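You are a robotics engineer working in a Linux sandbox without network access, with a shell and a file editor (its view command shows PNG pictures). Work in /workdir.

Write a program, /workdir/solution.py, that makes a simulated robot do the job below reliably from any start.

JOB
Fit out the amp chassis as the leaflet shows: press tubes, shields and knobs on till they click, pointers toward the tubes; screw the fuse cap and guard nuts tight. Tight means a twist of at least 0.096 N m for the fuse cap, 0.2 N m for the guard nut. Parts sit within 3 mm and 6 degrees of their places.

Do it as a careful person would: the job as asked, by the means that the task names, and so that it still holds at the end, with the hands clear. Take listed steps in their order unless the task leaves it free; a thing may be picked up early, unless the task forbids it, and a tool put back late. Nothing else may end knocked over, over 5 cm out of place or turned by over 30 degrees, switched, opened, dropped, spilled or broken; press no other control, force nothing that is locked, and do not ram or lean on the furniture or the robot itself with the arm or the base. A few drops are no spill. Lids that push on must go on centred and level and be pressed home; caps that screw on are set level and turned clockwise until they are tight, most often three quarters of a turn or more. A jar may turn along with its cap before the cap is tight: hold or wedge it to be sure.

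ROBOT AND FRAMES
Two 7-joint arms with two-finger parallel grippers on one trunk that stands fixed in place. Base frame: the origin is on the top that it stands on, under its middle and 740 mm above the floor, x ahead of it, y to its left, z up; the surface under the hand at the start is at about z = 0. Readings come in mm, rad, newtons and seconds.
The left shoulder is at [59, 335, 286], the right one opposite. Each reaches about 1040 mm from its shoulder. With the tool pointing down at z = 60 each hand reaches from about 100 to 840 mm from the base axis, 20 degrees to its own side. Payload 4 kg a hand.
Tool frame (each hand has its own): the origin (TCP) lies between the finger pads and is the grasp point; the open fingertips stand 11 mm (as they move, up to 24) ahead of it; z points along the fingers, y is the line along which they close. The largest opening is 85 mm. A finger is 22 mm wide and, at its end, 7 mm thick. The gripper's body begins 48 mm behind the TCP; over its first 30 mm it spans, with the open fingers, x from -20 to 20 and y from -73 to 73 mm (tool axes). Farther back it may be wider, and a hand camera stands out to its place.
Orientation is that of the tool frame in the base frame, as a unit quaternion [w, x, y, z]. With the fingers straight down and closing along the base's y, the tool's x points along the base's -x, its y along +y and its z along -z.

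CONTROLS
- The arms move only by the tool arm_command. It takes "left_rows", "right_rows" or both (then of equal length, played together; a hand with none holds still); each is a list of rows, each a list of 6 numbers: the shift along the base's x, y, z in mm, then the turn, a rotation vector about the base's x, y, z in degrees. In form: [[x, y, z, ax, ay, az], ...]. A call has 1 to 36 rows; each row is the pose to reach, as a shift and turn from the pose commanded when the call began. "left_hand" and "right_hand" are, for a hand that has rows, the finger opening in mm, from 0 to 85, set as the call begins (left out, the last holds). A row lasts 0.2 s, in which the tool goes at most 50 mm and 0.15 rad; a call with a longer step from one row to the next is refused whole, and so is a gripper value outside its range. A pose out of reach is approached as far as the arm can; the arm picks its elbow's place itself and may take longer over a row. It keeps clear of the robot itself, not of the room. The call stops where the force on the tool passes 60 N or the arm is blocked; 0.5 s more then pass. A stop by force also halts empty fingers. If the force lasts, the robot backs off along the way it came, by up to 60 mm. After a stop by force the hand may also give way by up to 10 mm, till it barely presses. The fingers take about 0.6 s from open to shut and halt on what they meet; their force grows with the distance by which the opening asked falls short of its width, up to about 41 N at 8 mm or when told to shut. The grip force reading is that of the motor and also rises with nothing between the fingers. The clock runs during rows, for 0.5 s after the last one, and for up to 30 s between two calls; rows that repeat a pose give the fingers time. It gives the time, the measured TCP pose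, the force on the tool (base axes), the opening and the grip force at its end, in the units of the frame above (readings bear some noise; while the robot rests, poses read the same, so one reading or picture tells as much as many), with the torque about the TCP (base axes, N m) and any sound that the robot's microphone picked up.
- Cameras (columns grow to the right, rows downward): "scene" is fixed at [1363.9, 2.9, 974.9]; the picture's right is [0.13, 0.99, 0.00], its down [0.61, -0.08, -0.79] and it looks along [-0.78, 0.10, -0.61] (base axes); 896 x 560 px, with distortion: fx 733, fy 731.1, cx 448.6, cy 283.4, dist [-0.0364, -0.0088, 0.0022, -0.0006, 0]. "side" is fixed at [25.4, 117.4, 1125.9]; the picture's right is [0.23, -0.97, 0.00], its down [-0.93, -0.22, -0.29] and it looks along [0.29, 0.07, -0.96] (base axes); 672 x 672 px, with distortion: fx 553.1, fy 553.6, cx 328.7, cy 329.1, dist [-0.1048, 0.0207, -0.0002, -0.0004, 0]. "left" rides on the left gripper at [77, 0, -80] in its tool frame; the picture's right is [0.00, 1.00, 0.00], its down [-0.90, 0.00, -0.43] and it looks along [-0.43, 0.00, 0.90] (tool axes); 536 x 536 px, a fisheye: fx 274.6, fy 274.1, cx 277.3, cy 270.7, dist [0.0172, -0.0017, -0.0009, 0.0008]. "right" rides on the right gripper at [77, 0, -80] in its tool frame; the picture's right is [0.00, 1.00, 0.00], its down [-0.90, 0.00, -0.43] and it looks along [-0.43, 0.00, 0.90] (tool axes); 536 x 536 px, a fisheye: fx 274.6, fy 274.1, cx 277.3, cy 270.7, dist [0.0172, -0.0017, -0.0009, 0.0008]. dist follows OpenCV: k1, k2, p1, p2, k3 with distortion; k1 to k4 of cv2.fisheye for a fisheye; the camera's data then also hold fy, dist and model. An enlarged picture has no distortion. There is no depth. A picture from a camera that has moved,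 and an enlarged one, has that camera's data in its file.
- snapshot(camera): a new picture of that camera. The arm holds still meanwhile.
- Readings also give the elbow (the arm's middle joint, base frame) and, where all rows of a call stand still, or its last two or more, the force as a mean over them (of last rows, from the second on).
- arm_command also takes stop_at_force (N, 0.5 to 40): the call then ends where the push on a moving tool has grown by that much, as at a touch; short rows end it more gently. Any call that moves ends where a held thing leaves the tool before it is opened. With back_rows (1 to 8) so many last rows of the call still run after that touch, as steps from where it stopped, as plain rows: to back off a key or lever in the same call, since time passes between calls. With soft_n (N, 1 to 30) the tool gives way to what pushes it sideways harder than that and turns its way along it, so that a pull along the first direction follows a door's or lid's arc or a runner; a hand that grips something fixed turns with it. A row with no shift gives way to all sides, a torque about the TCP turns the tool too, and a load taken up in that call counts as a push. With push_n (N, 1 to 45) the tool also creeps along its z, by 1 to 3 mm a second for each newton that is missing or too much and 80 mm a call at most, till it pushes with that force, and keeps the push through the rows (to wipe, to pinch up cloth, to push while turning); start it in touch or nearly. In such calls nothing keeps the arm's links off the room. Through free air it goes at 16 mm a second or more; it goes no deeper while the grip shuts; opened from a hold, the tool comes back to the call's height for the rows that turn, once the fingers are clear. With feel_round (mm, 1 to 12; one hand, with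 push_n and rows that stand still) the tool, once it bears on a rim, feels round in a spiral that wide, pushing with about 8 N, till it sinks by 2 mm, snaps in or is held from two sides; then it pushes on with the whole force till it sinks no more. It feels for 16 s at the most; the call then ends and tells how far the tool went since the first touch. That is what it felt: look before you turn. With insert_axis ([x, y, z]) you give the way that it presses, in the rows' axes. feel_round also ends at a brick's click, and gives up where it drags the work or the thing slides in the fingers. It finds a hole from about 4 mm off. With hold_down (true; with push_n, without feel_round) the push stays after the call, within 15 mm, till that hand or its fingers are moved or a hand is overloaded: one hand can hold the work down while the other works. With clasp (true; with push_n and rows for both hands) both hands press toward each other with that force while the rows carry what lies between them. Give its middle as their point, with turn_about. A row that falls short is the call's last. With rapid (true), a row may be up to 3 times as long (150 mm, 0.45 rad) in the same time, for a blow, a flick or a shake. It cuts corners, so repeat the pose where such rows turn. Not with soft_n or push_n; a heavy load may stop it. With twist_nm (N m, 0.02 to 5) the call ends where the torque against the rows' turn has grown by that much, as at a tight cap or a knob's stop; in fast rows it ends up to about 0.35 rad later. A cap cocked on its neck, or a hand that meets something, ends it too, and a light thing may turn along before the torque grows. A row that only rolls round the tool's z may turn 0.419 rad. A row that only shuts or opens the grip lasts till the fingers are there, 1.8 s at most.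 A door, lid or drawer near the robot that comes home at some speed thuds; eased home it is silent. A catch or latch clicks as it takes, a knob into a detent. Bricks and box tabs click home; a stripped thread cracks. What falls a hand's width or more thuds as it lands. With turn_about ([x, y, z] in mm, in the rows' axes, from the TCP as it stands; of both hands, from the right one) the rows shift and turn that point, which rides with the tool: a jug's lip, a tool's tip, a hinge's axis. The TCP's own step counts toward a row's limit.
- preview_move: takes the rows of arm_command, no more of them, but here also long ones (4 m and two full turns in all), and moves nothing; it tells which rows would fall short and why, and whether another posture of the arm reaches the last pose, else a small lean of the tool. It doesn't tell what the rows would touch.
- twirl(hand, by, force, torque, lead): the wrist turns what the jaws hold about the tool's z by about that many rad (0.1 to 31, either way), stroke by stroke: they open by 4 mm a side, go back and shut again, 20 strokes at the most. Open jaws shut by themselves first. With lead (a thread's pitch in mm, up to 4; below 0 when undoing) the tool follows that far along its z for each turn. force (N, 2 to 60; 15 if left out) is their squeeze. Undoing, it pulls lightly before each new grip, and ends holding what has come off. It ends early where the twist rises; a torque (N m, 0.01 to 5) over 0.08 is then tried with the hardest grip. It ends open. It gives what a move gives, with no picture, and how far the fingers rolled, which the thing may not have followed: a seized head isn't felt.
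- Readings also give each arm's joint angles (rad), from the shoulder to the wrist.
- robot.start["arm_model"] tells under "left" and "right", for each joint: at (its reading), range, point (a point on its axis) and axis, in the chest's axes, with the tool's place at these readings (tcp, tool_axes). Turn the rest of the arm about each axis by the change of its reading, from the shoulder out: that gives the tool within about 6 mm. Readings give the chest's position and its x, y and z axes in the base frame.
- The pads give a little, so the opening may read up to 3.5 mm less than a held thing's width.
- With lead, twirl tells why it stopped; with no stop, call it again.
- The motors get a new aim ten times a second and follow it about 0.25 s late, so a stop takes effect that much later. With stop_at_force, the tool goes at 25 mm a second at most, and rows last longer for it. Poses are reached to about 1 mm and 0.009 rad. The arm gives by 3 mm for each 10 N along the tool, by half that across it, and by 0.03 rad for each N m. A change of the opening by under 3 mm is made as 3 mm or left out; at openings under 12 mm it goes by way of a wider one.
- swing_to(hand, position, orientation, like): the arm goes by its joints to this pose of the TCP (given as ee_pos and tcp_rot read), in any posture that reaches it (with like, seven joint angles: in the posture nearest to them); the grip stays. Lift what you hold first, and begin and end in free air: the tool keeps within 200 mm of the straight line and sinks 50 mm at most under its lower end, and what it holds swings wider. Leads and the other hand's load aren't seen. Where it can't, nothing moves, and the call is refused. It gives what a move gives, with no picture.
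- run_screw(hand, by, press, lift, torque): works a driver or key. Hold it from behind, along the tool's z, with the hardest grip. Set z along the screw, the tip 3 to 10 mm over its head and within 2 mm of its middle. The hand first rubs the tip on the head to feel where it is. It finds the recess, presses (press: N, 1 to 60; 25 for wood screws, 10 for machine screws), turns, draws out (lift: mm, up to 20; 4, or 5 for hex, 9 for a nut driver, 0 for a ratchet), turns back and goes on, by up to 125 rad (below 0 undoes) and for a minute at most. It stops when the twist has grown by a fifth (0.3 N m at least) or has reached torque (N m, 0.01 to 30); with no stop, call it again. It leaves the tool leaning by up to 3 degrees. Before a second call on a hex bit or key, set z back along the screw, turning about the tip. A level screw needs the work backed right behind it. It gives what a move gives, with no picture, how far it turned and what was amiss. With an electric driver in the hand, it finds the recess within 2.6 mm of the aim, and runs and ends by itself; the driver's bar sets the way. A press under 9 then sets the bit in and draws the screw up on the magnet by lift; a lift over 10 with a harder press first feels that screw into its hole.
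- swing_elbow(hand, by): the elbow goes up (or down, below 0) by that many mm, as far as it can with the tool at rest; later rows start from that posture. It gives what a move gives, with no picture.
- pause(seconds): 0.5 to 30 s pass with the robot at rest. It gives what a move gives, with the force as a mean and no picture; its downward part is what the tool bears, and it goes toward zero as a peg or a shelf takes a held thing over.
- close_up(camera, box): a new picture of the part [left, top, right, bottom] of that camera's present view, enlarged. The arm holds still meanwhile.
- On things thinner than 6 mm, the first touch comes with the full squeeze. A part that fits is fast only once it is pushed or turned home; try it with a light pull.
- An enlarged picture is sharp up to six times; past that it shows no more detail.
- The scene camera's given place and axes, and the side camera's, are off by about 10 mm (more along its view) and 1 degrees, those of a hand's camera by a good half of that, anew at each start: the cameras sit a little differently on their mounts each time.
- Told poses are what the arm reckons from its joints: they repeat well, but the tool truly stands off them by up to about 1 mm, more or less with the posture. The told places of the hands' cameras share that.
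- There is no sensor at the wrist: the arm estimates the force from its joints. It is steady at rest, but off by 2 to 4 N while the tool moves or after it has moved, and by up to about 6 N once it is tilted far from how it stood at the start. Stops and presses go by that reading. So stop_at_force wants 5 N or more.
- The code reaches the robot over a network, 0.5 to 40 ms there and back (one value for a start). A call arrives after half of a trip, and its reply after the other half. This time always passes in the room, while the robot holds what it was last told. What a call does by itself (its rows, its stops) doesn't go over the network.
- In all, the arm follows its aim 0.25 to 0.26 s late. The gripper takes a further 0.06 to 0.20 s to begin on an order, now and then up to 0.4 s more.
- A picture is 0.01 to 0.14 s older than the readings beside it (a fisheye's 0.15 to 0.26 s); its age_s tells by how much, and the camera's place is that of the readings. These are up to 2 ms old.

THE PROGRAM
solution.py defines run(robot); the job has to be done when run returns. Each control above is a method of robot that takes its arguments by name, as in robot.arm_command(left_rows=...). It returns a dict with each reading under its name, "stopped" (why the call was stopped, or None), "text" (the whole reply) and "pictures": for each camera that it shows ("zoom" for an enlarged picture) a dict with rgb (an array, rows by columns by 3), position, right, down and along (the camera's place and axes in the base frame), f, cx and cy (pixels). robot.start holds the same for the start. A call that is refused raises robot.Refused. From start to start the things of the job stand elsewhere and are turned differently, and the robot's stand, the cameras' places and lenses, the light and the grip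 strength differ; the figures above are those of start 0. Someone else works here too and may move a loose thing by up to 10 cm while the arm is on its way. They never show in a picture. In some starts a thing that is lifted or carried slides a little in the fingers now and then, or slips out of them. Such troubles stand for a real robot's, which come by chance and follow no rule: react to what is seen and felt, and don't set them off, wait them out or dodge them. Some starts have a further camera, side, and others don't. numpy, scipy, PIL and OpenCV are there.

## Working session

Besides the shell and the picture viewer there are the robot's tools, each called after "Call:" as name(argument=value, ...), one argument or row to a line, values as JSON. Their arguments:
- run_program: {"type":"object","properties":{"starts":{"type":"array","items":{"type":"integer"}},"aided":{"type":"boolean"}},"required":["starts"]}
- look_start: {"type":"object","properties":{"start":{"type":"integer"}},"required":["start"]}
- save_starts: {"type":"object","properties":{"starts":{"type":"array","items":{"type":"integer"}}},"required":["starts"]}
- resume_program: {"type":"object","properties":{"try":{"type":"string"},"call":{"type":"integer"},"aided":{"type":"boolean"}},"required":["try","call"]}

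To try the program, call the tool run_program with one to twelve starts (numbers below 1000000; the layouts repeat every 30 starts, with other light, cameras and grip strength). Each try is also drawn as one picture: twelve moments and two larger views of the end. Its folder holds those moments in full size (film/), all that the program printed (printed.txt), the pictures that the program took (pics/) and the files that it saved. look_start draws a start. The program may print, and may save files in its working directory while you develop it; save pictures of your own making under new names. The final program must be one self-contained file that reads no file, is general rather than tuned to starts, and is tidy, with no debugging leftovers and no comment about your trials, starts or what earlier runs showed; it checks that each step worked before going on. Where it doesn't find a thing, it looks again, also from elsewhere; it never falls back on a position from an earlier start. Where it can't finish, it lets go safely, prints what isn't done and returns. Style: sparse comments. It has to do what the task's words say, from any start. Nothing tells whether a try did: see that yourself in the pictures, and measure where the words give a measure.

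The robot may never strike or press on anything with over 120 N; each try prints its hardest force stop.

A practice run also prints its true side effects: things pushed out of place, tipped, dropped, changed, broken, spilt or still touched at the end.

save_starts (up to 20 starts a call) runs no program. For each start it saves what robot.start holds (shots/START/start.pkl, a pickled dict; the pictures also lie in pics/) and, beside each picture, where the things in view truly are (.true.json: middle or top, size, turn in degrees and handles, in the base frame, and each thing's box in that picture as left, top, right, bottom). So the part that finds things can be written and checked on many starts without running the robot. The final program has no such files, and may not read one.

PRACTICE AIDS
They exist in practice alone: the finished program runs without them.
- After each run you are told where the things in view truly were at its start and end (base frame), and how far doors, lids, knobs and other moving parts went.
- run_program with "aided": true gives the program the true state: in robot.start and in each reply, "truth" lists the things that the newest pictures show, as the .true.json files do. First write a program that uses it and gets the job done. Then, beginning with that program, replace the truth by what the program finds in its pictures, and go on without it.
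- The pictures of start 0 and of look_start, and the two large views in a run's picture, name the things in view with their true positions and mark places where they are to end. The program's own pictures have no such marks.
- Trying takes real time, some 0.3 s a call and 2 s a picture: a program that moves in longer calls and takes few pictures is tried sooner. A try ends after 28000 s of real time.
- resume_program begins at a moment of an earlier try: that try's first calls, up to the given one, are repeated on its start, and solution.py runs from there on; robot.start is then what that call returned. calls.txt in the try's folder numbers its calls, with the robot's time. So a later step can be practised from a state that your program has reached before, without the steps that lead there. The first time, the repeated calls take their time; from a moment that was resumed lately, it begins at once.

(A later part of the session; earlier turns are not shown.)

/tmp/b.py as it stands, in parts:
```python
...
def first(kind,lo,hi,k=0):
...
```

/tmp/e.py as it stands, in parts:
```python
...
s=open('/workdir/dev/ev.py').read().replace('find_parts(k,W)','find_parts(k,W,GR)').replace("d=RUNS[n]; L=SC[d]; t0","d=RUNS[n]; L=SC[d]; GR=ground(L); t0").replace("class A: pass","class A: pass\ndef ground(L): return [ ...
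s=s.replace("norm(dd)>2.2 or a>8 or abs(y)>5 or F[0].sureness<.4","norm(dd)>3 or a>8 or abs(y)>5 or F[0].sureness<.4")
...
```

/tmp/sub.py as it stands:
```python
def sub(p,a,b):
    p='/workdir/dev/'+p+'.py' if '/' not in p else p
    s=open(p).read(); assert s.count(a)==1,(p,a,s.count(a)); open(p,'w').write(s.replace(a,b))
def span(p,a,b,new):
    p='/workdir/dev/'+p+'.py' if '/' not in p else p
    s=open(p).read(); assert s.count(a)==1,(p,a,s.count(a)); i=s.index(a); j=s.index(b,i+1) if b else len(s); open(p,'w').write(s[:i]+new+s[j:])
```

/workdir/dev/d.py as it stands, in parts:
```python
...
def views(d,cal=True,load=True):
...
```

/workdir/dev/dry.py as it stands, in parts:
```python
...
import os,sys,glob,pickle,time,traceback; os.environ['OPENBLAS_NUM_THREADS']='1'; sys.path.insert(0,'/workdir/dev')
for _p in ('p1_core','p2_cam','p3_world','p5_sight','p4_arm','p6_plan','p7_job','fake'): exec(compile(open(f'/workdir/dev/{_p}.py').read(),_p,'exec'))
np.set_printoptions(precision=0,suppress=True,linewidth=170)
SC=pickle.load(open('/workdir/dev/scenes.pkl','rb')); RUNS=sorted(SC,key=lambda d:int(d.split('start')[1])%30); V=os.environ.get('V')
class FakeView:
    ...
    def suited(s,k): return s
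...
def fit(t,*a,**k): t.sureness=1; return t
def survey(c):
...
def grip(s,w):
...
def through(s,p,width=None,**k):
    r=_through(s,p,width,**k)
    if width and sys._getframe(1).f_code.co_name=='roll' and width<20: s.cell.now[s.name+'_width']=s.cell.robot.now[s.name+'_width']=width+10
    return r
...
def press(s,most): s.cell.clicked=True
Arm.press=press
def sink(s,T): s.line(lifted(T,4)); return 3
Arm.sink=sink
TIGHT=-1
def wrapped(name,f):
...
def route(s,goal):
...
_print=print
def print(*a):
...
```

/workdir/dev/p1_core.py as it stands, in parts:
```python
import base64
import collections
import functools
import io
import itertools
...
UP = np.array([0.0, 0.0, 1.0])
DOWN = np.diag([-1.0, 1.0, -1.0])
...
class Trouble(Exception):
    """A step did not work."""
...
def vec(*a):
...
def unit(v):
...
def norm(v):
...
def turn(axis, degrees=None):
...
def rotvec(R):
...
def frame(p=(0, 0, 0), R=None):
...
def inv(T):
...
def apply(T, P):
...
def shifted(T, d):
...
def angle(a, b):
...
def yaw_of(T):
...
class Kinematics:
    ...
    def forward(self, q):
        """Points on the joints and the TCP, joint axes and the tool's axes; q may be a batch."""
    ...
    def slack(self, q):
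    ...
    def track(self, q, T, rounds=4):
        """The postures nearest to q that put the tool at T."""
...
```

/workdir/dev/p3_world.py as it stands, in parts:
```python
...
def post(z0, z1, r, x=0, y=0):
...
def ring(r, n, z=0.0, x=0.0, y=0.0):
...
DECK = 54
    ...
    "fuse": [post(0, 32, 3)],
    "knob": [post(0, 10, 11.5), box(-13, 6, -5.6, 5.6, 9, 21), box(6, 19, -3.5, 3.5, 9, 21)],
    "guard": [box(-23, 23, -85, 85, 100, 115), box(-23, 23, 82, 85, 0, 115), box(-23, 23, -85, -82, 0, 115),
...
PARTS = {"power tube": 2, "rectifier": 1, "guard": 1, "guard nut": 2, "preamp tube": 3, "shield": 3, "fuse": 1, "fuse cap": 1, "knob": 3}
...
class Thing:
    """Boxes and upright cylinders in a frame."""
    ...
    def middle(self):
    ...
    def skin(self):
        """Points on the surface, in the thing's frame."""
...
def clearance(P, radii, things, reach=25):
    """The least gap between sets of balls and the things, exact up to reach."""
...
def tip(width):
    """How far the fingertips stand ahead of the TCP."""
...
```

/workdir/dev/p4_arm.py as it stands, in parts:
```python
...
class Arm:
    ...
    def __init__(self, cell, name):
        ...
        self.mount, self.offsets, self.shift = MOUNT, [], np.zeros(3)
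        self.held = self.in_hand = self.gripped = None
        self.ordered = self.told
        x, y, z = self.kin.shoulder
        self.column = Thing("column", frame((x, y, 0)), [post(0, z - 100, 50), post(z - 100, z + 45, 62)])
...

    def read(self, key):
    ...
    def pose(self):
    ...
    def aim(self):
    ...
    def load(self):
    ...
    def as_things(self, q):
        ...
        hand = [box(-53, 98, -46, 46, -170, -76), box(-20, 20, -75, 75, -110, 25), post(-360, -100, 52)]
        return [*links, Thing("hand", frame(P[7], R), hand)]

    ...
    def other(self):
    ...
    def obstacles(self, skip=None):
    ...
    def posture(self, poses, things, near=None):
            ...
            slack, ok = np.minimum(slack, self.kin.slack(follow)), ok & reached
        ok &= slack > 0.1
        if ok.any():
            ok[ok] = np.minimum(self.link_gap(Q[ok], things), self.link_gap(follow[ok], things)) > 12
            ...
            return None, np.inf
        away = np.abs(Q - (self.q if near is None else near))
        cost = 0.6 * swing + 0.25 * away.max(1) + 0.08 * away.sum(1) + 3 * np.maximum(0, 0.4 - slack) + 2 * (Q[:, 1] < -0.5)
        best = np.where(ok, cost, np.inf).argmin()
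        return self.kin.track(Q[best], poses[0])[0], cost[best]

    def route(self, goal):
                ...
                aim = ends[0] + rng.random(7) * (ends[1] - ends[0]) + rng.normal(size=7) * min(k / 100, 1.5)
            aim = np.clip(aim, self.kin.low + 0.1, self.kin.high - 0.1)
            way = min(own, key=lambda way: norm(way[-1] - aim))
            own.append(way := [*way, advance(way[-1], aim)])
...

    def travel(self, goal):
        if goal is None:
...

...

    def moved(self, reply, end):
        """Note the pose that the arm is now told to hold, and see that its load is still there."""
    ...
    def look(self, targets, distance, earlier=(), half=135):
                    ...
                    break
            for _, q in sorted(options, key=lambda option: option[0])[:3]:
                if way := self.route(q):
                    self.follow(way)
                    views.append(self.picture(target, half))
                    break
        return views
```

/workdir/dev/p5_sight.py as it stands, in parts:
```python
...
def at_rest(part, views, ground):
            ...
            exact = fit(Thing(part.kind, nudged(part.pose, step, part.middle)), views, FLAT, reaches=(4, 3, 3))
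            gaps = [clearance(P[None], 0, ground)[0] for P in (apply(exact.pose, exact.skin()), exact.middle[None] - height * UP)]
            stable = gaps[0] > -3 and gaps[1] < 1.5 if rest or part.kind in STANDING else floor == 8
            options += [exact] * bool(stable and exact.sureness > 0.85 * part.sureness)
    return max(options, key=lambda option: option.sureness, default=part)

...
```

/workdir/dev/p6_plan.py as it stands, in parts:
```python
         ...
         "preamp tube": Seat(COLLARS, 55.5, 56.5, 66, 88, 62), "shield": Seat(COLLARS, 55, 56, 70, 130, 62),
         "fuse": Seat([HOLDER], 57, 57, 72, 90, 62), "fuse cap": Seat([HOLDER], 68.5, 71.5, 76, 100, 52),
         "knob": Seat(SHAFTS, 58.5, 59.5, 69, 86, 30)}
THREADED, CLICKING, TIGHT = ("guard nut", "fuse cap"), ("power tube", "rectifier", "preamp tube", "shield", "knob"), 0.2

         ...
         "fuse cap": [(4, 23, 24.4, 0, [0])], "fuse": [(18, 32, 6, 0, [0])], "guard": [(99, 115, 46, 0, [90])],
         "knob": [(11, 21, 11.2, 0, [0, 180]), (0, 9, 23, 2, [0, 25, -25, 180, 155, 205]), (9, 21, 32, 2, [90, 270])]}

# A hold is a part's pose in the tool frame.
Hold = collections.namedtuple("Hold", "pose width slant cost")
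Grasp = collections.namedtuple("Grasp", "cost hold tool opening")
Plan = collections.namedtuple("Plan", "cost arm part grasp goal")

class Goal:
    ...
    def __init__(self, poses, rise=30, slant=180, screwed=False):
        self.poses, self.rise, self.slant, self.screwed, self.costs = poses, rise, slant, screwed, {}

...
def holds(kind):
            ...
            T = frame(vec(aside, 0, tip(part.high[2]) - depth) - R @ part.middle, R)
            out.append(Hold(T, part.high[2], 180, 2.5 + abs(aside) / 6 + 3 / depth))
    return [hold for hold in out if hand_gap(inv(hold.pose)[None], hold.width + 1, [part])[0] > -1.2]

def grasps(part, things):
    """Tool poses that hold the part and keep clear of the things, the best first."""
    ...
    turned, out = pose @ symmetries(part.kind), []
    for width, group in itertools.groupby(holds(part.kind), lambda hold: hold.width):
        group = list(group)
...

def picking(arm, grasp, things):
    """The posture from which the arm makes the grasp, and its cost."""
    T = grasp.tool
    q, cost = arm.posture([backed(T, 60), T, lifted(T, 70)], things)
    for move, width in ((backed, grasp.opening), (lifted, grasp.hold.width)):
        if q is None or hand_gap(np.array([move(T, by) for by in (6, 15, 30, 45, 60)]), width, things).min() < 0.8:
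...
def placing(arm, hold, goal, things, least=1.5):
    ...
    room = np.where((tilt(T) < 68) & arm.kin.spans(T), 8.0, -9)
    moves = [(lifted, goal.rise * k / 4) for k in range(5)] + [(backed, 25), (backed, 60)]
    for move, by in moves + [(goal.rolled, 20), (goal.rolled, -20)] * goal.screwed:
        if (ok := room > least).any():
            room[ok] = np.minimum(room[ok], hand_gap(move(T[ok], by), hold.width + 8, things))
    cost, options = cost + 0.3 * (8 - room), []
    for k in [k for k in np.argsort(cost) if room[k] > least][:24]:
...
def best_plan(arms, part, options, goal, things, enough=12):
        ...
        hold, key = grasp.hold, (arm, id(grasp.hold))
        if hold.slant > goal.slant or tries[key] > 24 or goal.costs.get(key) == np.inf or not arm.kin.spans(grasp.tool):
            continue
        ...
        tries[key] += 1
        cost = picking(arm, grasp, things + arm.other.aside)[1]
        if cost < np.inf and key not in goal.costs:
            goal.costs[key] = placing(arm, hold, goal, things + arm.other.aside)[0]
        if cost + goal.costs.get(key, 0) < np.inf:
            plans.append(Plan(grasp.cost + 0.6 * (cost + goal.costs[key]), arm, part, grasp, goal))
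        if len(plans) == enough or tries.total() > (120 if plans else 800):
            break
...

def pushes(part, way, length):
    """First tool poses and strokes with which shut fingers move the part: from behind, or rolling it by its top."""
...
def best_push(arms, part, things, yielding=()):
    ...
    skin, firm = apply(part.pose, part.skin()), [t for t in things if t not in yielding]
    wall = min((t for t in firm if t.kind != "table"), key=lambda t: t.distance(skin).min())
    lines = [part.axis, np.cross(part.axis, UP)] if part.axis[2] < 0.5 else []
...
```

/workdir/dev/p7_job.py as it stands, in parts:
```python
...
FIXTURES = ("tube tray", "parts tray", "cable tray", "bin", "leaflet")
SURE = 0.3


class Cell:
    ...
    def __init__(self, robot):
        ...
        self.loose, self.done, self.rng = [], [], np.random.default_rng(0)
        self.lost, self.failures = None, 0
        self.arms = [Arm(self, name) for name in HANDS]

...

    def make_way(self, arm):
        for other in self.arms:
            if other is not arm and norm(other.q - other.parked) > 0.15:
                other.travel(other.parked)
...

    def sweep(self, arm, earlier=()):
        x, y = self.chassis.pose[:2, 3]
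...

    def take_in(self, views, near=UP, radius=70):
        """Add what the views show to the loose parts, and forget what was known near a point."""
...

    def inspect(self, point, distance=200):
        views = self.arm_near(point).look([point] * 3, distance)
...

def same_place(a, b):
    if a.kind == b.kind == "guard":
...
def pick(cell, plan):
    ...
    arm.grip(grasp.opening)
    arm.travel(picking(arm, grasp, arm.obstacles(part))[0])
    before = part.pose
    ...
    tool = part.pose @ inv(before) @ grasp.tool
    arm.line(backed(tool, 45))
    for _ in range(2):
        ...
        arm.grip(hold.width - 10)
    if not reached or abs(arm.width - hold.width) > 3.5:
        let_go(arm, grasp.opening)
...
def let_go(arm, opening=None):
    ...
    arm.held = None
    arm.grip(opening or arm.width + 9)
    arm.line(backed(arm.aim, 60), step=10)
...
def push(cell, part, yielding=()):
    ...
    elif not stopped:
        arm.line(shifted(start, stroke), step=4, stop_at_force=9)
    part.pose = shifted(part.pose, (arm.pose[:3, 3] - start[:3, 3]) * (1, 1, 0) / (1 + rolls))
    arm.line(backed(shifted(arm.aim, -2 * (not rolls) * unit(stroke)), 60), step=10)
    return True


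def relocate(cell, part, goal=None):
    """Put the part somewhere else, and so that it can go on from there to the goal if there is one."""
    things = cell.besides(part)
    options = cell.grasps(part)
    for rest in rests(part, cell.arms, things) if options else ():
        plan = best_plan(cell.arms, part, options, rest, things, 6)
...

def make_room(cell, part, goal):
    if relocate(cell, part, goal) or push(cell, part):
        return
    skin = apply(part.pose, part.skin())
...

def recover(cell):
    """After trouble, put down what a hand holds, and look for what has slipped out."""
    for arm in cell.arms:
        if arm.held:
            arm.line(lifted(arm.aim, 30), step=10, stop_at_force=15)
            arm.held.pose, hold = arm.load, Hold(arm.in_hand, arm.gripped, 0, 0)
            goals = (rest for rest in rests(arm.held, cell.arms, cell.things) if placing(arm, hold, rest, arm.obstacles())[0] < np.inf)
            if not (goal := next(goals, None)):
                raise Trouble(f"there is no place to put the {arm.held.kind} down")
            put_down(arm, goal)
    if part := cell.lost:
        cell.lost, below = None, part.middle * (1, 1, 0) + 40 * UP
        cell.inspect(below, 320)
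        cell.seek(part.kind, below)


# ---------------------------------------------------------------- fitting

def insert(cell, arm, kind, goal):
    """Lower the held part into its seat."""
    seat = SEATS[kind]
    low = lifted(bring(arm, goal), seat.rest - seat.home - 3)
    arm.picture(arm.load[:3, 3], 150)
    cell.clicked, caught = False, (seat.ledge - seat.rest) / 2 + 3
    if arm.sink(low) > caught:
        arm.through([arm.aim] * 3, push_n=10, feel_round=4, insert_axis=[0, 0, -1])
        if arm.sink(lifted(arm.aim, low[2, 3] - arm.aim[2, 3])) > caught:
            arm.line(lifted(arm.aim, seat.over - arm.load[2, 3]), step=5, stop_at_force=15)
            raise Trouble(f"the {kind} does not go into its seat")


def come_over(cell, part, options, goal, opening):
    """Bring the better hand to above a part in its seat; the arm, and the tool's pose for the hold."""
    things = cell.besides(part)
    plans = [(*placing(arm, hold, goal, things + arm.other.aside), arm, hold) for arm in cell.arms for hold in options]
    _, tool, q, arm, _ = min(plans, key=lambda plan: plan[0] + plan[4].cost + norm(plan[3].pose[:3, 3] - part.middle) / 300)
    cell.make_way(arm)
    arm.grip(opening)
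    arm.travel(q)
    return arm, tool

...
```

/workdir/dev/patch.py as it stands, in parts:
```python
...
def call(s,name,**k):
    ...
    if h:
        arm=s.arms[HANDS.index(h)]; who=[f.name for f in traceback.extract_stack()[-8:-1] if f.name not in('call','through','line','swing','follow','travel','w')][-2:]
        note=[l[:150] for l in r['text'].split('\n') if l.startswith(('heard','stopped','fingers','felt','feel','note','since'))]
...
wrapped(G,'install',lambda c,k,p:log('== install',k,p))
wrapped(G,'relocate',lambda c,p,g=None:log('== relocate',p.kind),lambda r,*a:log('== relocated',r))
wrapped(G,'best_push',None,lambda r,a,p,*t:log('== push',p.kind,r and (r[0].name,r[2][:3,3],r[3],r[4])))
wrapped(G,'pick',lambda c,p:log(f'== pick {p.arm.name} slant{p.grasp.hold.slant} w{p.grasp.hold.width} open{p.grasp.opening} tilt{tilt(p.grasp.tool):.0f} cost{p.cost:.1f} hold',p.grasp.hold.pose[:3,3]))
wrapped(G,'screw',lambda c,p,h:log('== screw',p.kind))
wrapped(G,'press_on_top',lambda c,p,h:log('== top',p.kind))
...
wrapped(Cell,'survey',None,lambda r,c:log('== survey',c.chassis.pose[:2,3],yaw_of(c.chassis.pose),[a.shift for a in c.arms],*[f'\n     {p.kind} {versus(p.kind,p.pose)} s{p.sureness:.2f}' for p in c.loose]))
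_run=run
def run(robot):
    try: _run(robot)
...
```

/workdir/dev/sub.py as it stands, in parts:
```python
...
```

```bash
cd /workdir; mkdir -p dev/old && cp dev/p[1-7]*.py dev/patch.py dev/dry.py dev/old/ && cat > /tmp/ed1.py <<'EOF'
exec(open('/workdir/dev/sub.py').read())
# ---- arm
sub('p4_arm', '''        self.held = self.in_hand = self.gripped = None
        self.ordered = self.told
''', '''        self.held = self.in_hand = self.gripped = None
        self.ordered, self.misses = self.told, 0
''')
sub('p4_arm', '''        return [*links, Thing("hand", frame(P[7], R), hand)]''',
'''        shoulder = [post(-self.kin.shoulder[2], -100, 58), post(-100, 45, 78)]
        return [*links, Thing("hand", frame(P[7], R), hand), Thing("shoulder", frame(self.kin.shoulder), shoulder)]''')
sub('p4_arm', '''        ok &= slack > 0.1
''', '''        ok &= (slack > 0.1) & (Q[:, 1] > -0.5)
''')
sub('p4_arm', '''        away = np.abs(Q - (self.q if near is None else near))
        cost = 0.6 * swing + 0.25 * away.max(1) + 0.08 * away.sum(1) + 3 * np.maximum(0, 0.4 - slack) + 2 * (Q[:, 1] < -0.5)
''', '''        away = np.abs(Q - (self.q if near is None else near))
        cost = 0.6 * swing + (0.25 if near is None else 0.5) * away.max(1) + 0.08 * away.sum(1) + 3 * np.maximum(0, 0.4 - slack)
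''')
sub('p4_arm', '''            aim = np.clip(aim, self.kin.low + 0.1, self.kin.high - 0.1)
''', '''            aim = np.clip(aim, np.maximum(self.kin.low + 0.1, (-9, -0.6, -9, 0.5, -9, -9, -9)), self.kin.high - 0.1)
''')
span('p4_arm', '    def travel(self, goal):', '    def moved(self, reply, end):', '''    def reach(self, goal):
        """Go to a posture by a free way, found anew whenever the arm strays from it; whether the arm got there."""
        P, _, R = self.kin.forward(goal)
        for _ in range(4):
            if not (way := self.route(goal)):
                break
            all(self.swing(q) for q in way)
            now, _, turned = self.kin.forward(self.q)
            if (norm(now - P)[[3, 7]] < (90, 12)).all() and norm(rotvec(R.T @ turned)) < 0.1:
                return True
        return False

    def travel(self, goal):
        if goal is None or not self.reach(goal):
            raise Trouble(f"the {self.name} arm does not get there")

    def swing(self, goal):
        """Go straight by the joints, in as few calls as the robot takes; whether they end at the goal."""
        start, reply = self.q, None
        if np.abs(goal - start).max() < 0.01:
            return True
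        P, _, R = self.kin.forward(np.linspace(start, goal, 13))
        path, end = P[:, 7], frame(P[-1, 7] - self.bias, R[-1])
        if norm(path - np.linspace(path[0], path[-1], 13)).max() < 160 and path[:, 2].min() > path[::12, 2].min() - 35:
            *xyz, w = Rotation.from_matrix(R[-1]).as_quat()
            with contextlib.suppress(Trouble):
                reply = self.cell.call("swing_to", hand=self.name, position=end[:3, 3].tolist(), orientation=[w, *xyz], like=goal.tolist())
        if reply:
            self.moved(reply, end)
        elif np.abs(goal - start).max() > 0.15:
            return self.swing((start + goal) / 2) and self.swing(goal)
        else:
            self.line(shifted(end, self.bias))
        return np.abs(goal - self.q).max() < 0.3 and norm(self.pose[:3, 3] - path[-1]) < 12

''')
sub('p4_arm', '''            for _, q in sorted(options, key=lambda option: option[0])[:3]:
                if way := self.route(q):
                    self.follow(way)
                    views.append(self.picture(target, half))
                    break
''', '''            if any(self.reach(q) for _, q in sorted(options, key=lambda option: option[0])[:3]):
                views.append(self.picture(target, half))
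''')
sub('p1_core', 'import collections\n', 'import collections\nimport contextlib\n')
# ---- world / plans
sub('p3_world', '"knob": [post(0, 10, 11.5), box', '"knob": [post(0, 11.5, 11.5), box')
sub('p6_plan', '"knob": [(11, 21, 11.2, 0, [0, 180])', '"knob": [(12.5, 21, 11.2, 0, [0, 180])')
sub('p6_plan', '68.5, 71.5, 76, 100, 52)', '68.5, 71.5, 77.5, 100, 52)')
sub('p6_plan', '"shield", "knob"), 0.2', '"shield", "knob"), 0.17')
sub('p6_plan', 'Plan = collections.namedtuple("Plan", "cost arm part grasp goal")', 'Plan = collections.namedtuple("Plan", "cost arm part grasp onward")')
sub('p6_plan', '''def picking(arm, grasp, things):
    """The posture from which the arm makes the grasp, and its cost."""
    T = grasp.tool
    q, cost = arm.posture([backed(T, 60), T, lifted(T, 70)], things)
''', '''def picking(arm, grasp, things, onward=None):
    """The posture from which the arm makes the grasp, best near the one that it goes on to, and its cost."""
    T = grasp.tool
    q, cost = arm.posture([backed(T, 60), T, lifted(T, 70)], things, onward)
''')
sub('p6_plan', '''    moves = [(lifted, goal.rise * k / 4) for k in range(5)] + [(backed, 25), (backed, 60)]
    for move, by in moves + [(goal.rolled, 20), (goal.rolled, -20)] * goal.screwed:
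        if (ok := room > least).any():
            room[ok] = np.minimum(room[ok], hand_gap(move(T[ok], by), hold.width + 8, things))
''', '''    moves = [(lifted, goal.rise * k / 4, 0) for k in range(5)] + [(backed, by, PLAY) for by in (0, 12, 25, 60)]
    for move, by, wider in moves + [(goal.rolled, by, PLAY) for by in (20, -20)] * goal.screwed:
        if (ok := room > least).any():
            room[ok] = np.minimum(room[ok], hand_gap(move(T[ok], by), hold.width + wider, things))
''')
sub('p6_plan', '''# A hold is a part's pose in the tool frame.''', '''PLAY = 8

# A hold is a part's pose in the tool frame.''')
sub('p6_plan', 'goal.costs.get(key) == np.inf or', 'goal.ways.get(key, [0])[0] == np.inf or')
sub('p6_plan', 'self.screwed, self.costs =', 'self.screwed, self.ways =')
sub('p6_plan', '''        cost = picking(arm, grasp, things + arm.other.aside)[1]
        if cost < np.inf and key not in goal.costs:
            goal.costs[key] = placing(arm, hold, goal, things + arm.other.aside)[0]
        if cost + goal.costs.get(key, 0) < np.inf:
            plans.append(Plan(grasp.cost + 0.6 * (cost + goal.costs[key]), arm, part, grasp, goal))
''', '''        around = things + arm.other.aside
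        if picking(arm, grasp, around)[1] < np.inf:
            cost, _, onward = goal.ways[key] = goal.ways.get(key) or placing(arm, hold, goal, around)
            if cost < np.inf:
                cost += picking(arm, grasp, around, onward)[1]
                plans.append(Plan(grasp.cost + 0.6 * cost + 0.8 * arm.misses, arm, part, grasp, onward))
''')
sub('p6_plan', '''def pushes(part, way, length):''', '''def as_it_is(part, arms, things):
    """Goals for putting a part down the way up that it is."""
    lowest = apply(part.pose, part.skin())[:, 2].min()
    spots = free_spots(part.middle, max(part.high[2] / 2, part.high[1]) + 22, arms, things)
    return (Goal(frame(p) @ spins(15) @ shifted(part.pose, -vec(*part.middle[:2], lowest))) for p in spots)


def pushes(part, way, length):''')
# ---- sight
sub('p5_sight', '''            gaps = [clearance(P[None], 0, ground)[0] for P in (apply(exact.pose, exact.skin()), exact.middle[None] - height * UP)]
            stable = gaps[0] > -3 and gaps[1] < 1.5 if rest or part.kind in STANDING else floor == 8
            options += [exact] * bool(stable and exact.sureness > 0.85 * part.sureness)
''', '''            free = clearance(apply(exact.pose, exact.skin())[None], 0, ground)[0] > -3
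            borne = clearance(exact.middle + ring(3, 6, -height)[:, None], 0, ground).max() < 1.5
            stable = free and borne if rest or part.kind in STANDING else floor == 8
            options += [exact] * bool(stable and exact.sureness > (0.93 if abs(lean - rest) > 8 else 0.85) * part.sureness)
''')
EOF
python3 /tmp/ed1.py && cat dev/fake.py dev/x1.py | head -90
```

```text
# kinematic stand-in robot for dry runs
import pickle,json,sys,time
class Fake:
    class Refused(Exception): pass
    def __init__(s,n):
        from truth import truth
        s.start=pickle.load(open(f'/workdir/shots/{n}/start.pkl','rb')); s.start['truth']=truth(n); s.now={k:v for k,v in s.start.items() if k!='pictures'}
        s.kin={h:Kinematics(s.start['arm_model'][h],vec(*s.start['chest position'])) for h in HANDS}; s.n=0
    def setq(s,h,q):
        P,_,R=s.kin[h].forward(q); *x,w=Rotation.from_matrix(R).as_quat()
        s.now.update({h+'_joint angles':q,h+'_ee_pos':P[7],h+'_tcp_rot':[w,*x]})
    def T(s,h):
        w,*x=s.now[h+'_tcp_rot']; return frame(s.now[h+'_ee_pos'],Rotation.from_quat([*x,w]).as_matrix())
    def reply(s,dt): s.now['t']+=dt; s.n+=1; return dict(s.now,stopped=None,text='')
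    def swing_to(s,hand,position,orientation,like):
        d=np.abs(np.array(like)-s.now[hand+'_joint angles']).max(); s.setq(hand,np.array(like)); return s.reply(d/.35+.7)
    def arm_command(s,**k):
        for h in HANDS:
            if h+'_hand' in k: s.now[h+'_width']=k[h+'_hand']
            if h+'_rows' in k:
                T=s.T(h); q=np.array(s.now[h+'_joint angles']); n=len(k[h+'_rows'])
                for r in k[h+'_rows']: q=s.kin[h].track(q,frame(T[:3,3]+r[:3],turn(np.radians(r[3:]))@T[:3,:3]))[0]
                s.setq(h,q)
        return s.reply(.5+.2*n)
    def close_up(s,camera,box):
        C=s.T(camera)@MOUNT
        return dict(s.reply(0),pictures={'zoom':dict(rgb=np.zeros((536,536,3),'u1'),position=C[:3,3],right=C[:3,0],down=C[:3,1],along=C[:3,2],f=440,cx=268,cy=268)})
def probe(cell):
    cell.make_way(None)
    for name,p,way,lean in (('right',(260,0,200),(-1,0,0),0),('right',(260,0,60),(-1,0,0),0),('right',(230,250,60),(-.9,.44,0),0),('left',(290,335,60),(-1,0,0),45),('right',(150,150,60),(-.6,-.8,0),25)):
        arm=cell.arms[name=='right']; cell.make_way(arm); way=unit(vec(*way))
        for yaw in (0,90,180,270):
            R=turn(np.cross(-UP,way),lean)@turn(UP,yaw)@DOWN; T=frame(vec(*p)+UP*220,R)
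            try:
                arm.travel(arm.posture([T],arm.obstacles())[0])
            except Trouble as e: log('skip',name,p,yaw,e); continue
            rows=[[0,0,-220,0,0,0]]+[[*(way*6*k-220*UP).tolist(),0,0,0] for k in range(1,36)]
            r=cell.robot.preview_move(**{name+'_rows':rows}); txt=r['text'][:330].replace('\n',' ')
            q=arm.q; out=[]
            for s in (.25,.5,.75,1): q=arm.kin.track(q,shifted(T,-220*s*UP))[0]
            B,rad=arm.balls(); own=[cell.fixed['trunk'],*[a.column for a in cell.arms]]
            for k in range(36):
                P=shifted(T,way*6*k-220*UP); q=arm.kin.track(q,P)[0]
                out.append((k+1,int(clearance(apply(P,B)[None],rad,own,60)[0]),int(arm.link_gap(q[None],own)[0])))
            log('PROBE',name,p,yaw,txt,'\n   MINE',[o for o in out if 0<min(o[1:])<40][::2])
def screw(cell, part, home):
    seat, width = SEATS[part.kind], BANDS[part.kind][0][2]
    goal = Goal(home.pose @ spins(6), 35, screwed=True)
    arm, tool = come_over(cell, part, [hold for hold in holds(part.kind) if hold.slant == 0], goal, width + 9)
    yaw=lambda:[(t['centre'][2],t['yaw']) for t in D.truth if t['name']=='guard nut' and norm(np.array(t['centre'])-arm.pose[:3,3])<40][0]
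    def roll(a,b,z,w,step,**k):
        arm.through([goal.rolled(lifted(tool,z-tool[2,3]),by) for by in np.linspace(a,b,int(np.ceil(abs(b-a)/step))+1)[1:]],w,**k); return arm.read('ft_torque')[2]
    arm.line(lifted(tool,5),step=4,stop_at_force=9); log('X tool',tool[:3,3],yaw())
    at=0; z=tool[2,3]+5; y0=yaw()[1]; tot=0
    try: roll(0,-30,z,34,20); step=20
    except Trouble: step=8; roll(0,-30,z,34,8)
    for k in range(45):
        m=roll(-30,30,z,15,step); y=yaw()[1]; d=(y0-y+20)%360-20; y0=y; tot+=d
        z=max(z-1/6,87); roll(30,-30,z,34,step); log('X run',k,tot,yaw(),f'{m:.2f}',step)
        if d<20 and k>20: break
    def trial(tag,z,w,step,n=3,**k):
        nonlocal at
        roll(-30,20,87,34,8); roll(20,-25,87,0,8); roll(-25,-30,z,34,8); o=[yaw()[1]]
        for _ in range(n):
            if step>=2: m=roll(-30,30,z,w,step,**k)
            else: roll(-30,0,z,w,step,**k); m=roll(0,30,z,None,step,**k)
            at=wrap(yaw_of(tool)-yaw_of(arm.aim)); y=yaw()[1]; w_=arm.width; arm.grip(34); m0=arm.read('ft_torque')[2]; y2=yaw()[1]; roll(at+1e-3,-30,z,None,8); o.append(f'{y:.0f}/{y2:.0f} M{m-m0:.2f} @{at:.0f} w{w_}')
        log('X',tag,z,w,step,k,*o)
    trial('A',87,15,8); trial('B',87,0,8); trial('C',87,0,2); trial('D',85.7,0,8); trial('E',85.7,0,2); trial('F',85.7,0,1); trial('G',88.5,0,8)
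    for t in (.2,.3,.4,.5,.7): trial('T',85.7,0,2,2,twist_nm=t)
    let_go(arm,34)
def run(robot):
    cell=Cell(robot)
    try:
        cell.survey()
        for step in (('guard',OCTALS[1]),('guard nut',STUDS[1])):
            for _ in range(3):
                try:
                    if step not in cell.done: recover(cell); install(cell,*step)
                except Trouble as e: print(e)
        if D.cell.chassis.pose[1,3]>0 or 1: probe(cell)
    except Exception: log(traceback.format_exc())
    dump()
```

```bash
cd /workdir; cat > /tmp/ed2.py <<'EOF'
exec(open('/workdir/dev/sub.py').read())
sub('p6_plan', '''            out.append(Hold(T, part.high[2], 180, 2.5 + abs(aside) / 6 + 3 / depth))''',
'''            out.append(Hold(T, part.high[2], 180, 2.5 + abs(aside) / 6 + 3 / depth + SHAKY * (kind == "preamp tube")))''')
sub('p6_plan', 'PLAY = 8\n', 'PLAY, SHAKY = 8, 10\n')
sub('p6_plan', 'def grasps(part, things):', 'def grasps(part, things, shaky=False):')
sub('p6_plan', 'itertools.groupby(holds(part.kind), lambda hold: hold.width)', 'itertools.groupby((h for h in holds(part.kind) if shaky or h.cost < SHAKY), lambda hold: hold.width)')
sub('p6_plan', '''    wall = min((t for t in firm''', '''    if clearance(np.array([[part.middle, part.pose[:3, 3]]]), 0, firm)[0] < -2.5:
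        return None
    wall = min((t for t in firm''')

sub('p7_job', '''        self.lost, self.failures = None, 0
''', '''        self.lost, self.busy, self.failures = None, None, 0
''')
sub('p7_job', '''    def make_way(self, arm):
''', '''    def make_way(self, arm):
        self.busy = arm
''')
span('p7_job', '    def sweep(self, arm, earlier=()):', '    def take_in(', '''    def sweep(self, arm, earlier=(), distance=380):
        x, y = self.chassis.pose[:2, 3]
        places = [(-150, 60), (20, 20), (150, 150), (160, 330), (120, 480), (0, 500), (-160, 470), (0, 330), (-170, 250), (0, 230)]
        return arm.look([(max(x + a, 130), y + arm.side * b, 10) for a, b in places], distance, earlier, 180)

''')
span('p7_job', '    def inspect(self, point, distance=200):', 'def same_place', '''    def inspect(self, point, distance=200, radius=70):
        """Look at a point from three sides, and after failures from more."""
        views = self.arm_near(point).look([point] * (3 + min(self.failures, 2)), distance)
        self.take_in(views, point, radius * (len(views) > 1))
        return views

    def left(self, kind):
        return PARTS[kind] - sum(step[0] == kind for step in self.done)

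    def likely(self, kind):
        """The loose parts of a kind, no more of them than there can be."""
        return sorted((part for part in self.loose if part.kind == kind), key=lambda part: -part.sureness)[:self.left(kind)]

    def seek(self, kind, near, wanted=1, sweeps=4):
        """Look about, first near a point, till so many loose parts of the kind are known."""
        arms, views = sorted(self.arms, key=lambda arm: arm is not self.arm_near(near)), []
        if len(self.likely(kind)) < wanted:
            self.inspect(near, 300)
        for distance, arm in list(itertools.product((380, 270), arms))[:sweeps]:
            if len(self.likely(kind)) < wanted:
                views += self.sweep(arm, views, distance)
                self.take_in(views[-20:], near, 0)
        return self.likely(kind)

    def find(self, kind):
        """A loose part of the kind, seen from close by; the uppermost comes first."""
        where = self.chassis.middle
        for _ in range(4):
            if not (parts := self.seek(kind, where)):
                break
            guess = max(parts, key=lambda part: part.middle[2] + 30 * self.failures * self.rng.random())
            if part := self.closer(guess):
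                return part
            where = guess.middle
        raise Trouble(f"no {kind} is to be found")

    def closer(self, part):
        self.inspect(part.middle, 300 if part.kind == "guard" else 200)
        least = SURE - 0.04 * min(self.failures, 3)
        seen = [p for p in self.loose if p.kind == part.kind and p.sureness > least and norm(p.middle - part.middle) < 50]
        return min(seen, key=lambda p: norm(p.middle - part.middle), default=None)

    def check_seat(self, home):
        """Look whether the chassis has moved, and what lies about a seat."""
        seen = fit(Thing("chassis", self.chassis.pose), self.inspect(home.middle, 250, 0), FLAT, reaches=(12, 8, 5, 4, 3))
        if seen.sureness > 0.4 and norm(apply(seen.pose @ inv(self.chassis.pose), home.middle) - home.middle) > 2:
            self.chassis.pose = seen.pose

    def in_seat(self, home):
        """The loose part, if any, that is in a seat or in the way to it."""
        skin = apply(home.pose, home.skin())
        gaps = {part: part.distance(skin).min() for kind in PARTS for part in self.likely(kind) if part.middle[2] > DECK}
        return min((part for part in gaps if gaps[part] < 15), key=gaps.get, default=None)

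    def grasps(self, part, shaky=False):
        """After failures the order is shuffled, so that another grasp gets its turn."""
        options = grasps(part, self.besides(part), shaky or self.failures > 1)
        luck = {id(grasp.hold): self.rng.normal(0, 0.5 * min(self.failures, 3)) for grasp in options}
        return sorted((grasp._replace(cost=grasp.cost + luck[id(grasp.hold)]) for grasp in options), key=lambda grasp: grasp.cost)


''')
span('p7_job', '    arm.travel(picking(arm, grasp, arm.obstacles(part))[0])', '    arm.line(backed(tool, 45))', '''    arm.travel(picking(arm, grasp, arm.obstacles(part), plan.onward)[0])
    view = arm.picture(part.middle, {"guard": 180, **dict.fromkeys(SMALL, 80)}.get(part.kind, 130)).suited(part.kind)
    seen = fit(Thing(part.kind, part.pose), [view], vec(0.3, 0.3, 0.01, 1e-4, 1e-4, 0.005), reaches=(5, 4, 3))
    if seen.sureness < 0.15 and not cell.failures:
        raise Trouble(f"the {part.kind} is not where it was")
    tool = seen.pose @ inv(part.pose) @ grasp.tool if seen.sureness > SURE and norm(seen.middle - part.middle) < 6 else grasp.tool
''')
sub('p7_job', 'if not reached or abs(arm.width - hold.width) > 3.5:', 'if not reached or not max(-5, -hold.width / 2) < arm.width - hold.width < 3.5:')
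sub('p7_job', 'arm.grip(opening or arm.width + 9)', 'arm.grip(opening or arm.width + PLAY + 1)')
sub('p7_job', '''        arm.line(shifted(start, stroke), step=4, stop_at_force=9)
    part.pose = shifted(part.pose, (arm.pose[:3, 3] - start[:3, 3]) * (1, 1, 0) / (1 + rolls))
    arm.line(backed(shifted(arm.aim, -2 * (not rolls) * unit(stroke)), 60), step=10)
    return True
''', '''        arm.line(shifted(start, stroke), step=4, stop_at_force=15)
    went = (arm.pose[:3, 3] - start[:3, 3]) * (1, 1, 0)
    part.pose = shifted(part.pose, went / (1 + rolls))
    arm.line(backed(shifted(arm.aim, -2 * (not rolls) * unit(stroke)), 60), step=10)
    if norm(went) < norm(stroke) / 2:
        raise Trouble(f"the {part.kind} does not give way")
    return True
''')
sub('p7_job', 'def relocate(cell, part, goal=None):', 'def relocate(cell, part, goal=None, shaky=False):')
sub('p7_job', '    options = cell.grasps(part)\n', '    options = cell.grasps(part, shaky)\n')
sub('p7_job', '''def make_room(cell, part, goal):
    if relocate(cell, part, goal) or push(cell, part):
''', '''def make_room(cell, part, goal=None):
    """Move a part that cannot be taken as it lies, or else one of its neighbours."""
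    if relocate(cell, part, goal) or push(cell, part) or relocate(cell, part, goal, True):
''')
span('p7_job', 'def recover(cell):', None, '''def recover(cell):
    """After trouble, put down what a hand holds, and look for what has slipped out."""
    for arm in cell.arms:
        if part := arm.held:
            arm.line(lifted(arm.aim, 30), step=10, stop_at_force=15)
            part.pose, hold = arm.load, Hold(arm.in_hand, arm.gripped, 0, 0)
            goals = itertools.chain(rests(part, cell.arms, cell.things), as_it_is(part, cell.arms, cell.things))
            if not (goal := next((goal for goal in goals if placing(arm, hold, goal, arm.obstacles())[0] < np.inf), None)):
                raise Trouble(f"there is no place to put the {part.kind} down")
            put_down(arm, goal)
    if part := cell.lost:
        cell.lost = None
        cell.seek(part.kind, part.middle * (1, 1, 0) + 40 * UP, cell.left(part.kind), 1)


# ---------------------------------------------------------------- fitting

def insert(cell, arm, kind, goal):
    """Lower the held part into its seat; where it catches on the rim, feel round for the hole."""
    seat = SEATS[kind]
    rest = lifted(bring(arm, goal), seat.rest - seat.home)
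    cell.clicked, caught = False, (seat.ledge - seat.rest) / 2
    depth = 6 if kind == "guard nut" else 3
    if (high := arm.sink(lifted(rest, -depth)) - depth) > caught:
        arm.through([arm.aim] * 3, push_n=10, feel_round=4, insert_axis=[0, 0, -1])
        high = arm.sink(lifted(arm.aim, rest[2, 3] - depth - arm.aim[2, 3])) - depth
    if high > caught or high < -3.5:
        arm.line(lifted(arm.aim, seat.over - arm.load[2, 3]), step=5, stop_at_force=15)
        if high < 0 and kind == "guard nut":
            arm.in_hand = arm.in_hand @ frame((0, 0, 17), DOWN)
        raise Trouble(f"the {kind} does not go into its seat")


def come_over(cell, part, hold, goal, opening):
    """Bring the better hand to above a part in its seat; the arm, and the tool's pose for the hold."""
    things = cell.besides(part)
    plans = [(*placing(arm, hold, goal, things + arm.other.aside, 0.5), arm) for arm in cell.arms]
    _, tool, q, arm = min(plans, key=lambda plan: plan[0] + plan[3].misses + norm(plan[3].pose[:3, 3] - part.middle) / 300)
    cell.make_way(arm)
    arm.grip(opening)
    arm.travel(q)
    return arm, tool


def press_on_top(cell, part, home):
    hold = Hold(frame((0, 0, tip(0) + home.high[2] + 2), DOWN), 0, 0, 0)
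    arm, tool = come_over(cell, part, hold, Goal(home.pose @ spins(15), 25), 0)
    arm.sink(lifted(tool, -4))
    arm.press(46)
    arm.line(backed(arm.aim, 60))
    if not cell.clicked:
        raise Trouble(f"the {part.kind} does not click")


def screw(cell, part, home, fresh):
    """Run the part down stroke by stroke, the last ones slowly, till the pads keep slipping on it against a full twist."""
    seat, width = SEATS[part.kind], BANDS[part.kind][0][2]
    goal, opening, thread = Goal(home.pose @ spins(6), 35, screwed=True), width + PLAY + 1, 360 * (seat.rest - seat.home)
    arm, tool = come_over(cell, part, Hold(frame((0, 0, tip(width) + 6.5), DOWN), width, 0, 0), goal, opening)
    things, ends = arm.obstacles(part), []
    for way in (-5, 5):
        end, q = 3 * way, arm.kin.track(arm.q, tool)[0]
        while abs(end) < 75:
            q, reached = arm.kin.track(q, pose := goal.rolled(tool, end + way))
            if not reached or arm.kin.slack(q) < 0.1 or hand_gap(pose[None], opening, things)[0] < 0.5:
                break
            end += way
        ends.append(end)

    def roll(start, end, step, jaws):
        arm.through([goal.rolled(tool, by) for by in np.linspace(start, end, int(abs(end - start) / step) + 2)[1:]], jaws)
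        return arm.read("ft_torque")[2]

    (back, forth), at, turned, tight = ends, 0, 0, []
    try:
        free = not arm.line(tool, step=4, stop_at_force=9)
        while free and turned < thread + 1080 and sum(tight[-4:]) < 3:
            roll(at, back, 8, opening)
            slow = turned + forth - back > fresh * (thread - 120)
            at = min(forth, back + 60) if slow else forth
            twist = roll(back, at, 2 if slow else 8, 0)
            turned, free = turned + at - back, abs(arm.width - width) < 4
            if slow:
                arm.grip(opening)
                tight.append(free and twist - arm.read("ft_torque")[2] > TIGHT)
    finally:
        let_go(arm, opening)
    if sum(tight[-4:]) < 3:
        raise Trouble(f"the {part.kind} does not get tight")


def sits(part, home):
    off = inv(home.pose) @ part.pose
    turned = part.kind == "knob" and abs(yaw_of(off)) > 10
    return norm(off[:2, 3]) < 3 and angle(off[:3, 2], UP) < 9 and -4 < off[2, 3] < 10 and not turned


def install(cell, kind, place):
    """One attempt at a step: it ends with the step done, with a part moved to a better place, or in trouble."""
    if cell.failures:
        cell.check_seat(cell.seated(kind, place))
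    seat, home = SEATS[kind], cell.seated(kind, place)
    goal, part = Goal(home.pose @ symmetries(kind), seat.over - seat.home, seat.slant), cell.in_seat(home)
    cell.clicked = False
    if fresh := not (part and part.kind == kind and kind in THREADED + CLICKING and sits(part, home) and cell.failures % 2):
        part = part and cell.closer(part) or cell.find(kind)
        if part.kind != kind:
            return make_room(cell, part)
        if cell.failures % 4 == 3 and push(cell, part):
            raise Trouble(f"the {kind} had to be moved")
        if not (plan := best_plan(cell.arms, part, cell.grasps(part), goal, cell.besides(part))):
            return make_room(cell, part, goal)
        pick(cell, plan)
        insert(cell, plan.arm, kind, goal)
        if kind in CLICKING:
            plan.arm.press(28)
        let_go(plan.arm)
    if kind in THREADED:
        screw(cell, part, home, fresh)
    if kind in CLICKING and not cell.clicked:
        press_on_top(cell, part, home)
    cell.loose.remove(part)
    cell.done.append((kind, place))


def carry_out(cell, step):
    """Attempt a step till it is done, within a limit of time."""
    start, cell.failures = cell.now["t"], 0
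    for arm in cell.arms:
        arm.misses = 0
    for _ in range(14):
        if step in cell.done or cell.now["t"] > start + PATIENCE:
            break
        try:
            recover(cell)
            install(cell, *step)
        except Trouble as trouble:
            print(trouble)
            cell.failures += 1
            cell.busy.misses += 1
    return step in cell.done


def run(robot):
    cell = Cell(robot)
    steps = [(kind, place) for kind, seat in SEATS.items() for place in seat.places]
    try:
        cell.survey()
        all(carry_out(cell, step) for step in steps)
        recover(cell)
        cell.make_way(None)
    except Trouble as trouble:
        print(trouble)
    missing = [kind for kind, place in steps if (kind, place) not in cell.done]
    print("Not done: " + ", ".join(missing) if missing else "All parts are fitted.")
''')
sub('p7_job', 'SURE = 0.3\n', 'SURE, PATIENCE = 0.3, 1500\n')
sub('patch', "wrapped(G,'relocate',lambda c,p,g=None:", "wrapped(G,'relocate',lambda c,p,*g:")
sub('patch', "wrapped(G,'screw',lambda c,p,h:", "wrapped(G,'screw',lambda c,p,*h:")
sub('patch', "if f.name not in('call','through','line','swing','follow','travel','w')", "if f.name not in('call','through','line','swing','reach','travel','w','<genexpr>')")
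sub('patch', "traceback.extract_stack()[-8:-1]", "traceback.extract_stack()[-14:-1]")
sub('patch', "_run=run\n", '''wrapped(G,'bring',None,lambda r,a,g:D.extra and a.picture(a.load[:3,3],150))
_let_go=let_go
def let_go(arm,opening=None):
    part=arm.held; _let_go(arm,opening)
    if part and D.extra: arm.picture(part.middle,150)
wrapped(Cell,'check_seat',lambda c,h:log('== check',c.chassis.pose[:2,3]),lambda r,c,h:log('== checked',c.chassis.pose[:2,3]))
_carry=carry_out
def carry_out(c,step): return c.now['t']<4200 and _carry(c,step)
PATIENCE=1000
_run=run
''')
sub('dry', "if width and sys._getframe(1).f_code.co_name=='roll' and width<20: s.cell.now[s.name+'_width']=s.cell.robot.now[s.name+'_width']=width+10", "if width==0 and sys._getframe(1).f_code.co_name=='roll': s.cell.now[s.name+'_width']=s.cell.robot.now[s.name+'_width']=24")
sub('dry', "def sink(s,T): s.line(lifted(T,4)); return 3", "def sink(s,T): s.line(lifted(T,4)); return 4")
EOF
python3 /tmp/ed2.py && (time (python3 dev/dry.py $(seq 0 2 29) > /tmp/d0.txt & python3 dev/dry.py $(seq 1 2 29) > /tmp/d1.txt; wait)); sort -n /tmp/d0.txt /tmp/d1.txt | cut -c1-330
```

```text
Still running in the background as job /tmp/bash_jobs.1000/8501f46f5685 (pid 8576).
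```

```bash
cat /tmp/bash_jobs.1000/8501f46f5685/stdout /tmp/bash_jobs.1000/8501f46f5685/stderr
```

```text
0 robot 1523 cpu 40 PUSH power tube 56; PUT power tube t93>90; PUT preamp tube t91>90; PUSH preamp tube 108; PUT preamp tube t89>90
1 robot 1745 cpu 45 PUSH preamp tube 53; PUT preamp tube t91>90; PUSH preamp tube 81; PUT preamp tube t89>90; PUT fuse cap t90>90
2 robot 1795 cpu 53 PUSH preamp tube 56; PUT preamp tube t91>90; PUT preamp tube t89>90; PUT shield t90>90; PUT fuse cap t89>90; PUSH knob 33; PUT knob t0>0
3 robot 1712 cpu 42 PUT preamp tube t89>90; PUSH preamp tube 108; PUT preamp tube t91>90; PUSH preamp tube 56; PUT preamp tube t91>90
4 robot 1519 cpu 36 PUSH preamp tube 56; PUT preamp tube t91>90; PUT knob t0>0 x2
5 robot 1501 cpu 32 PUT preamp tube t114>90; PUT preamp tube t89>90; PUT shield t90>90
6 robot 1794 cpu 48 PUSH power tube 18; PUSH preamp tube 111; PUT preamp tube t89>90; PUSH preamp tube 143; PUT preamp tube t91>90; PUT shield t90>90
7 robot 1438 cpu 34 PUSH preamp tube 81; PUT preamp tube t90>90; PUT shield t90>90
8 robot 1764 cpu 41 PUT power tube t93>90; PUSH preamp tube 36; PUT preamp tube t90>90 x2; PUT shield t90>90 x2; PUT fuse cap t89>90
9 robot 1520 cpu 30 PUT preamp tube t91>90; PUT shield t90>90
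10 robot 1688 cpu 42 PUT guard nut t44>0; PUT preamp tube t90>90; PUSH preamp tube 56; PUT preamp tube t90>90; PUT shield t90>90; PUSH knob 18; PUT knob t0>0 x2
11 robot 1783 cpu 56 PUT preamp tube t113>90; PUT shield t90>90; PUSH! preamp tube 146; PUSH preamp tube 81; PUT preamp tube t90>90; PUT shield t90>90; PUT knob t0>0
12 robot 1684 cpu 45 ROLL! preamp tube 30; PUT preamp tube t90>90; PUT shield t90>90 x2; PUT fuse cap t90>90
13 robot 1928 cpu 49 PUT power tube t94>90; PUT preamp tube t83>90; PUSH preamp tube 108; PUT shield t90>0; PUT shield t90>90; PUSH knob 18; PUT knob t0>0
14 robot 1567 cpu 30 PUT power tube t93>90; PUSH preamp tube 21; PUT shield t90>90
15 robot 1913 cpu 43 PUT power tube t93>90; PUT rectifier t90>90; PUT preamp tube t89>90; PUT preamp tube t91>90 x2; PUT shield t90>90
16 robot 1661 cpu 34 PUT guard nut t36>0; PUSH preamp tube 146; PUT preamp tube t90>90; PUSH preamp tube 143; PUT preamp tube t89>90; PUT preamp tube t91>90; PUSH knob 36
17 robot 1738 cpu 39 PUT guard nut t90>0; PUSH preamp tube 111; PUT preamp tube t91>90; PUT shield t90>0; PUT shield t90>90; PUT knob t0>0 x2
18 robot 2529 cpu 145 PUSH preamp tube 56; PUSH preamp tube 108; PUT preamp tube t90>90 x2; PUT shield t90>90; PUT shield t104>0; PUSH knob 18 x14; !! Not done: knob
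19 robot 1954 cpu 51 PUT power tube t94>90; PUT guard nut t34>0; PUSH preamp tube 146; PUT preamp tube t91>90; PUSH preamp tube 143; PUT shield t90>90 x2
20 robot 1610 cpu 29 PUT rectifier t87>90; PUSH power tube 81; PUT power tube t93>90; PUT shield t90>90; PUT shield t90>0
21 robot 1889 cpu 44 PUT power tube t93>90; PUSH guard nut 143; PUT guard nut t40>0; PUT preamp tube t91>90; PUSH preamp tube 111; PUT fuse cap t90>90; PUSH knob 18; PUT knob t0>0
22 robot 2023 cpu 38 PUT power tube t94>90; PUSH preamp tube 56; PUT preamp tube t90>90; PUSH preamp tube 108; PUT preamp tube t91>90; PUT shield t90>0; PUT fuse cap t90>0; !! the left arm does not get there x13; !! Not done: fuse cap, knob, knob, knob
23 robot 1480 cpu 33 PUSH preamp tube 146; PUT preamp tube t90>90; PUT shield t90>90; PUT fuse cap t90>0
24 robot 1598 cpu 23 PUSH preamp tube 111; PUT shield t90>90; PUT knob t24>0
25 robot 1414 cpu 23 PUT shield t101>90
26 robot 1493 cpu 25 PUT preamp tube t89>90; PUSH preamp tube 81; PUT preamp tube t91>90
27 robot 1778 cpu 31 PUSH preamp tube 56; PUT preamp tube t90>90; PUT preamp tube t91>90; PUSH preamp tube 111; PUT preamp tube t90>90; PUT shield t90>90; PUT fuse cap t90>0; PUSH knob 36
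28 robot 1443 cpu 23 PUT shield t90>90
29 robot 1785 cpu 36 PUSH guard nut 143; PUT guard nut t41>0; PUSH preamp tube 146; PUT preamp tube t91>90; PUSH preamp tube 143; PUT preamp tube t89>90; PUT shield t90>90

real	11m7.509s
user	20m35.290s
sys	0m9.905s
```

```bash
cd /workdir; (V=1 python3 dev/dry.py 22 > /tmp/d0.txt & V=1 python3 dev/dry.py 18 > /tmp/d1.txt; wait); tail -n 4 /tmp/d0.txt | cut -c1-900; echo; tail -n 5 /tmp/d1.txt | cut -c1-500; python3 - <<'EOF'
import sys; sys.argv=['x']
exec(open('/workdir/dev/dry.py').read())
for t in SC[RUNS[18]]:
    if t['kind']=='knob': print(t['pose'][:3,3] if t['pose'] is not None else None, t['pose'] is not None and angle(t['pose'][:3,2],UP), t.get('est'), t['span'])
_print(ev)
EOF
```

```text
 fuse cap right s15 w24.4 c3.7; !! the left arm does not get there x2; 
 fuse cap right s30 w24.4 c0.3; !! the left arm does not get there x2; 
 fuse cap right s30 w24.4 c0.9; !! the left arm does not get there x2; 
 fuse cap right s15 w24.4 c0.9; !! the left arm does not get there; !! Not done: fuse cap, knob, knob, knob

 shield right s60 w31.5 c7.0; 
 fuse right s0 w6 c2.9; 
 fuse cap right s0 w24.4 c2.3; 
 knob left s0 w11.2 c3.4; 
 knob right s0 w11.2 c2.6; PUSH knob 18 x14; !! Not done: knob
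['!! None', '!! [ 176. -233.    8.]', '!! [ 301. -179.    8.]']
```

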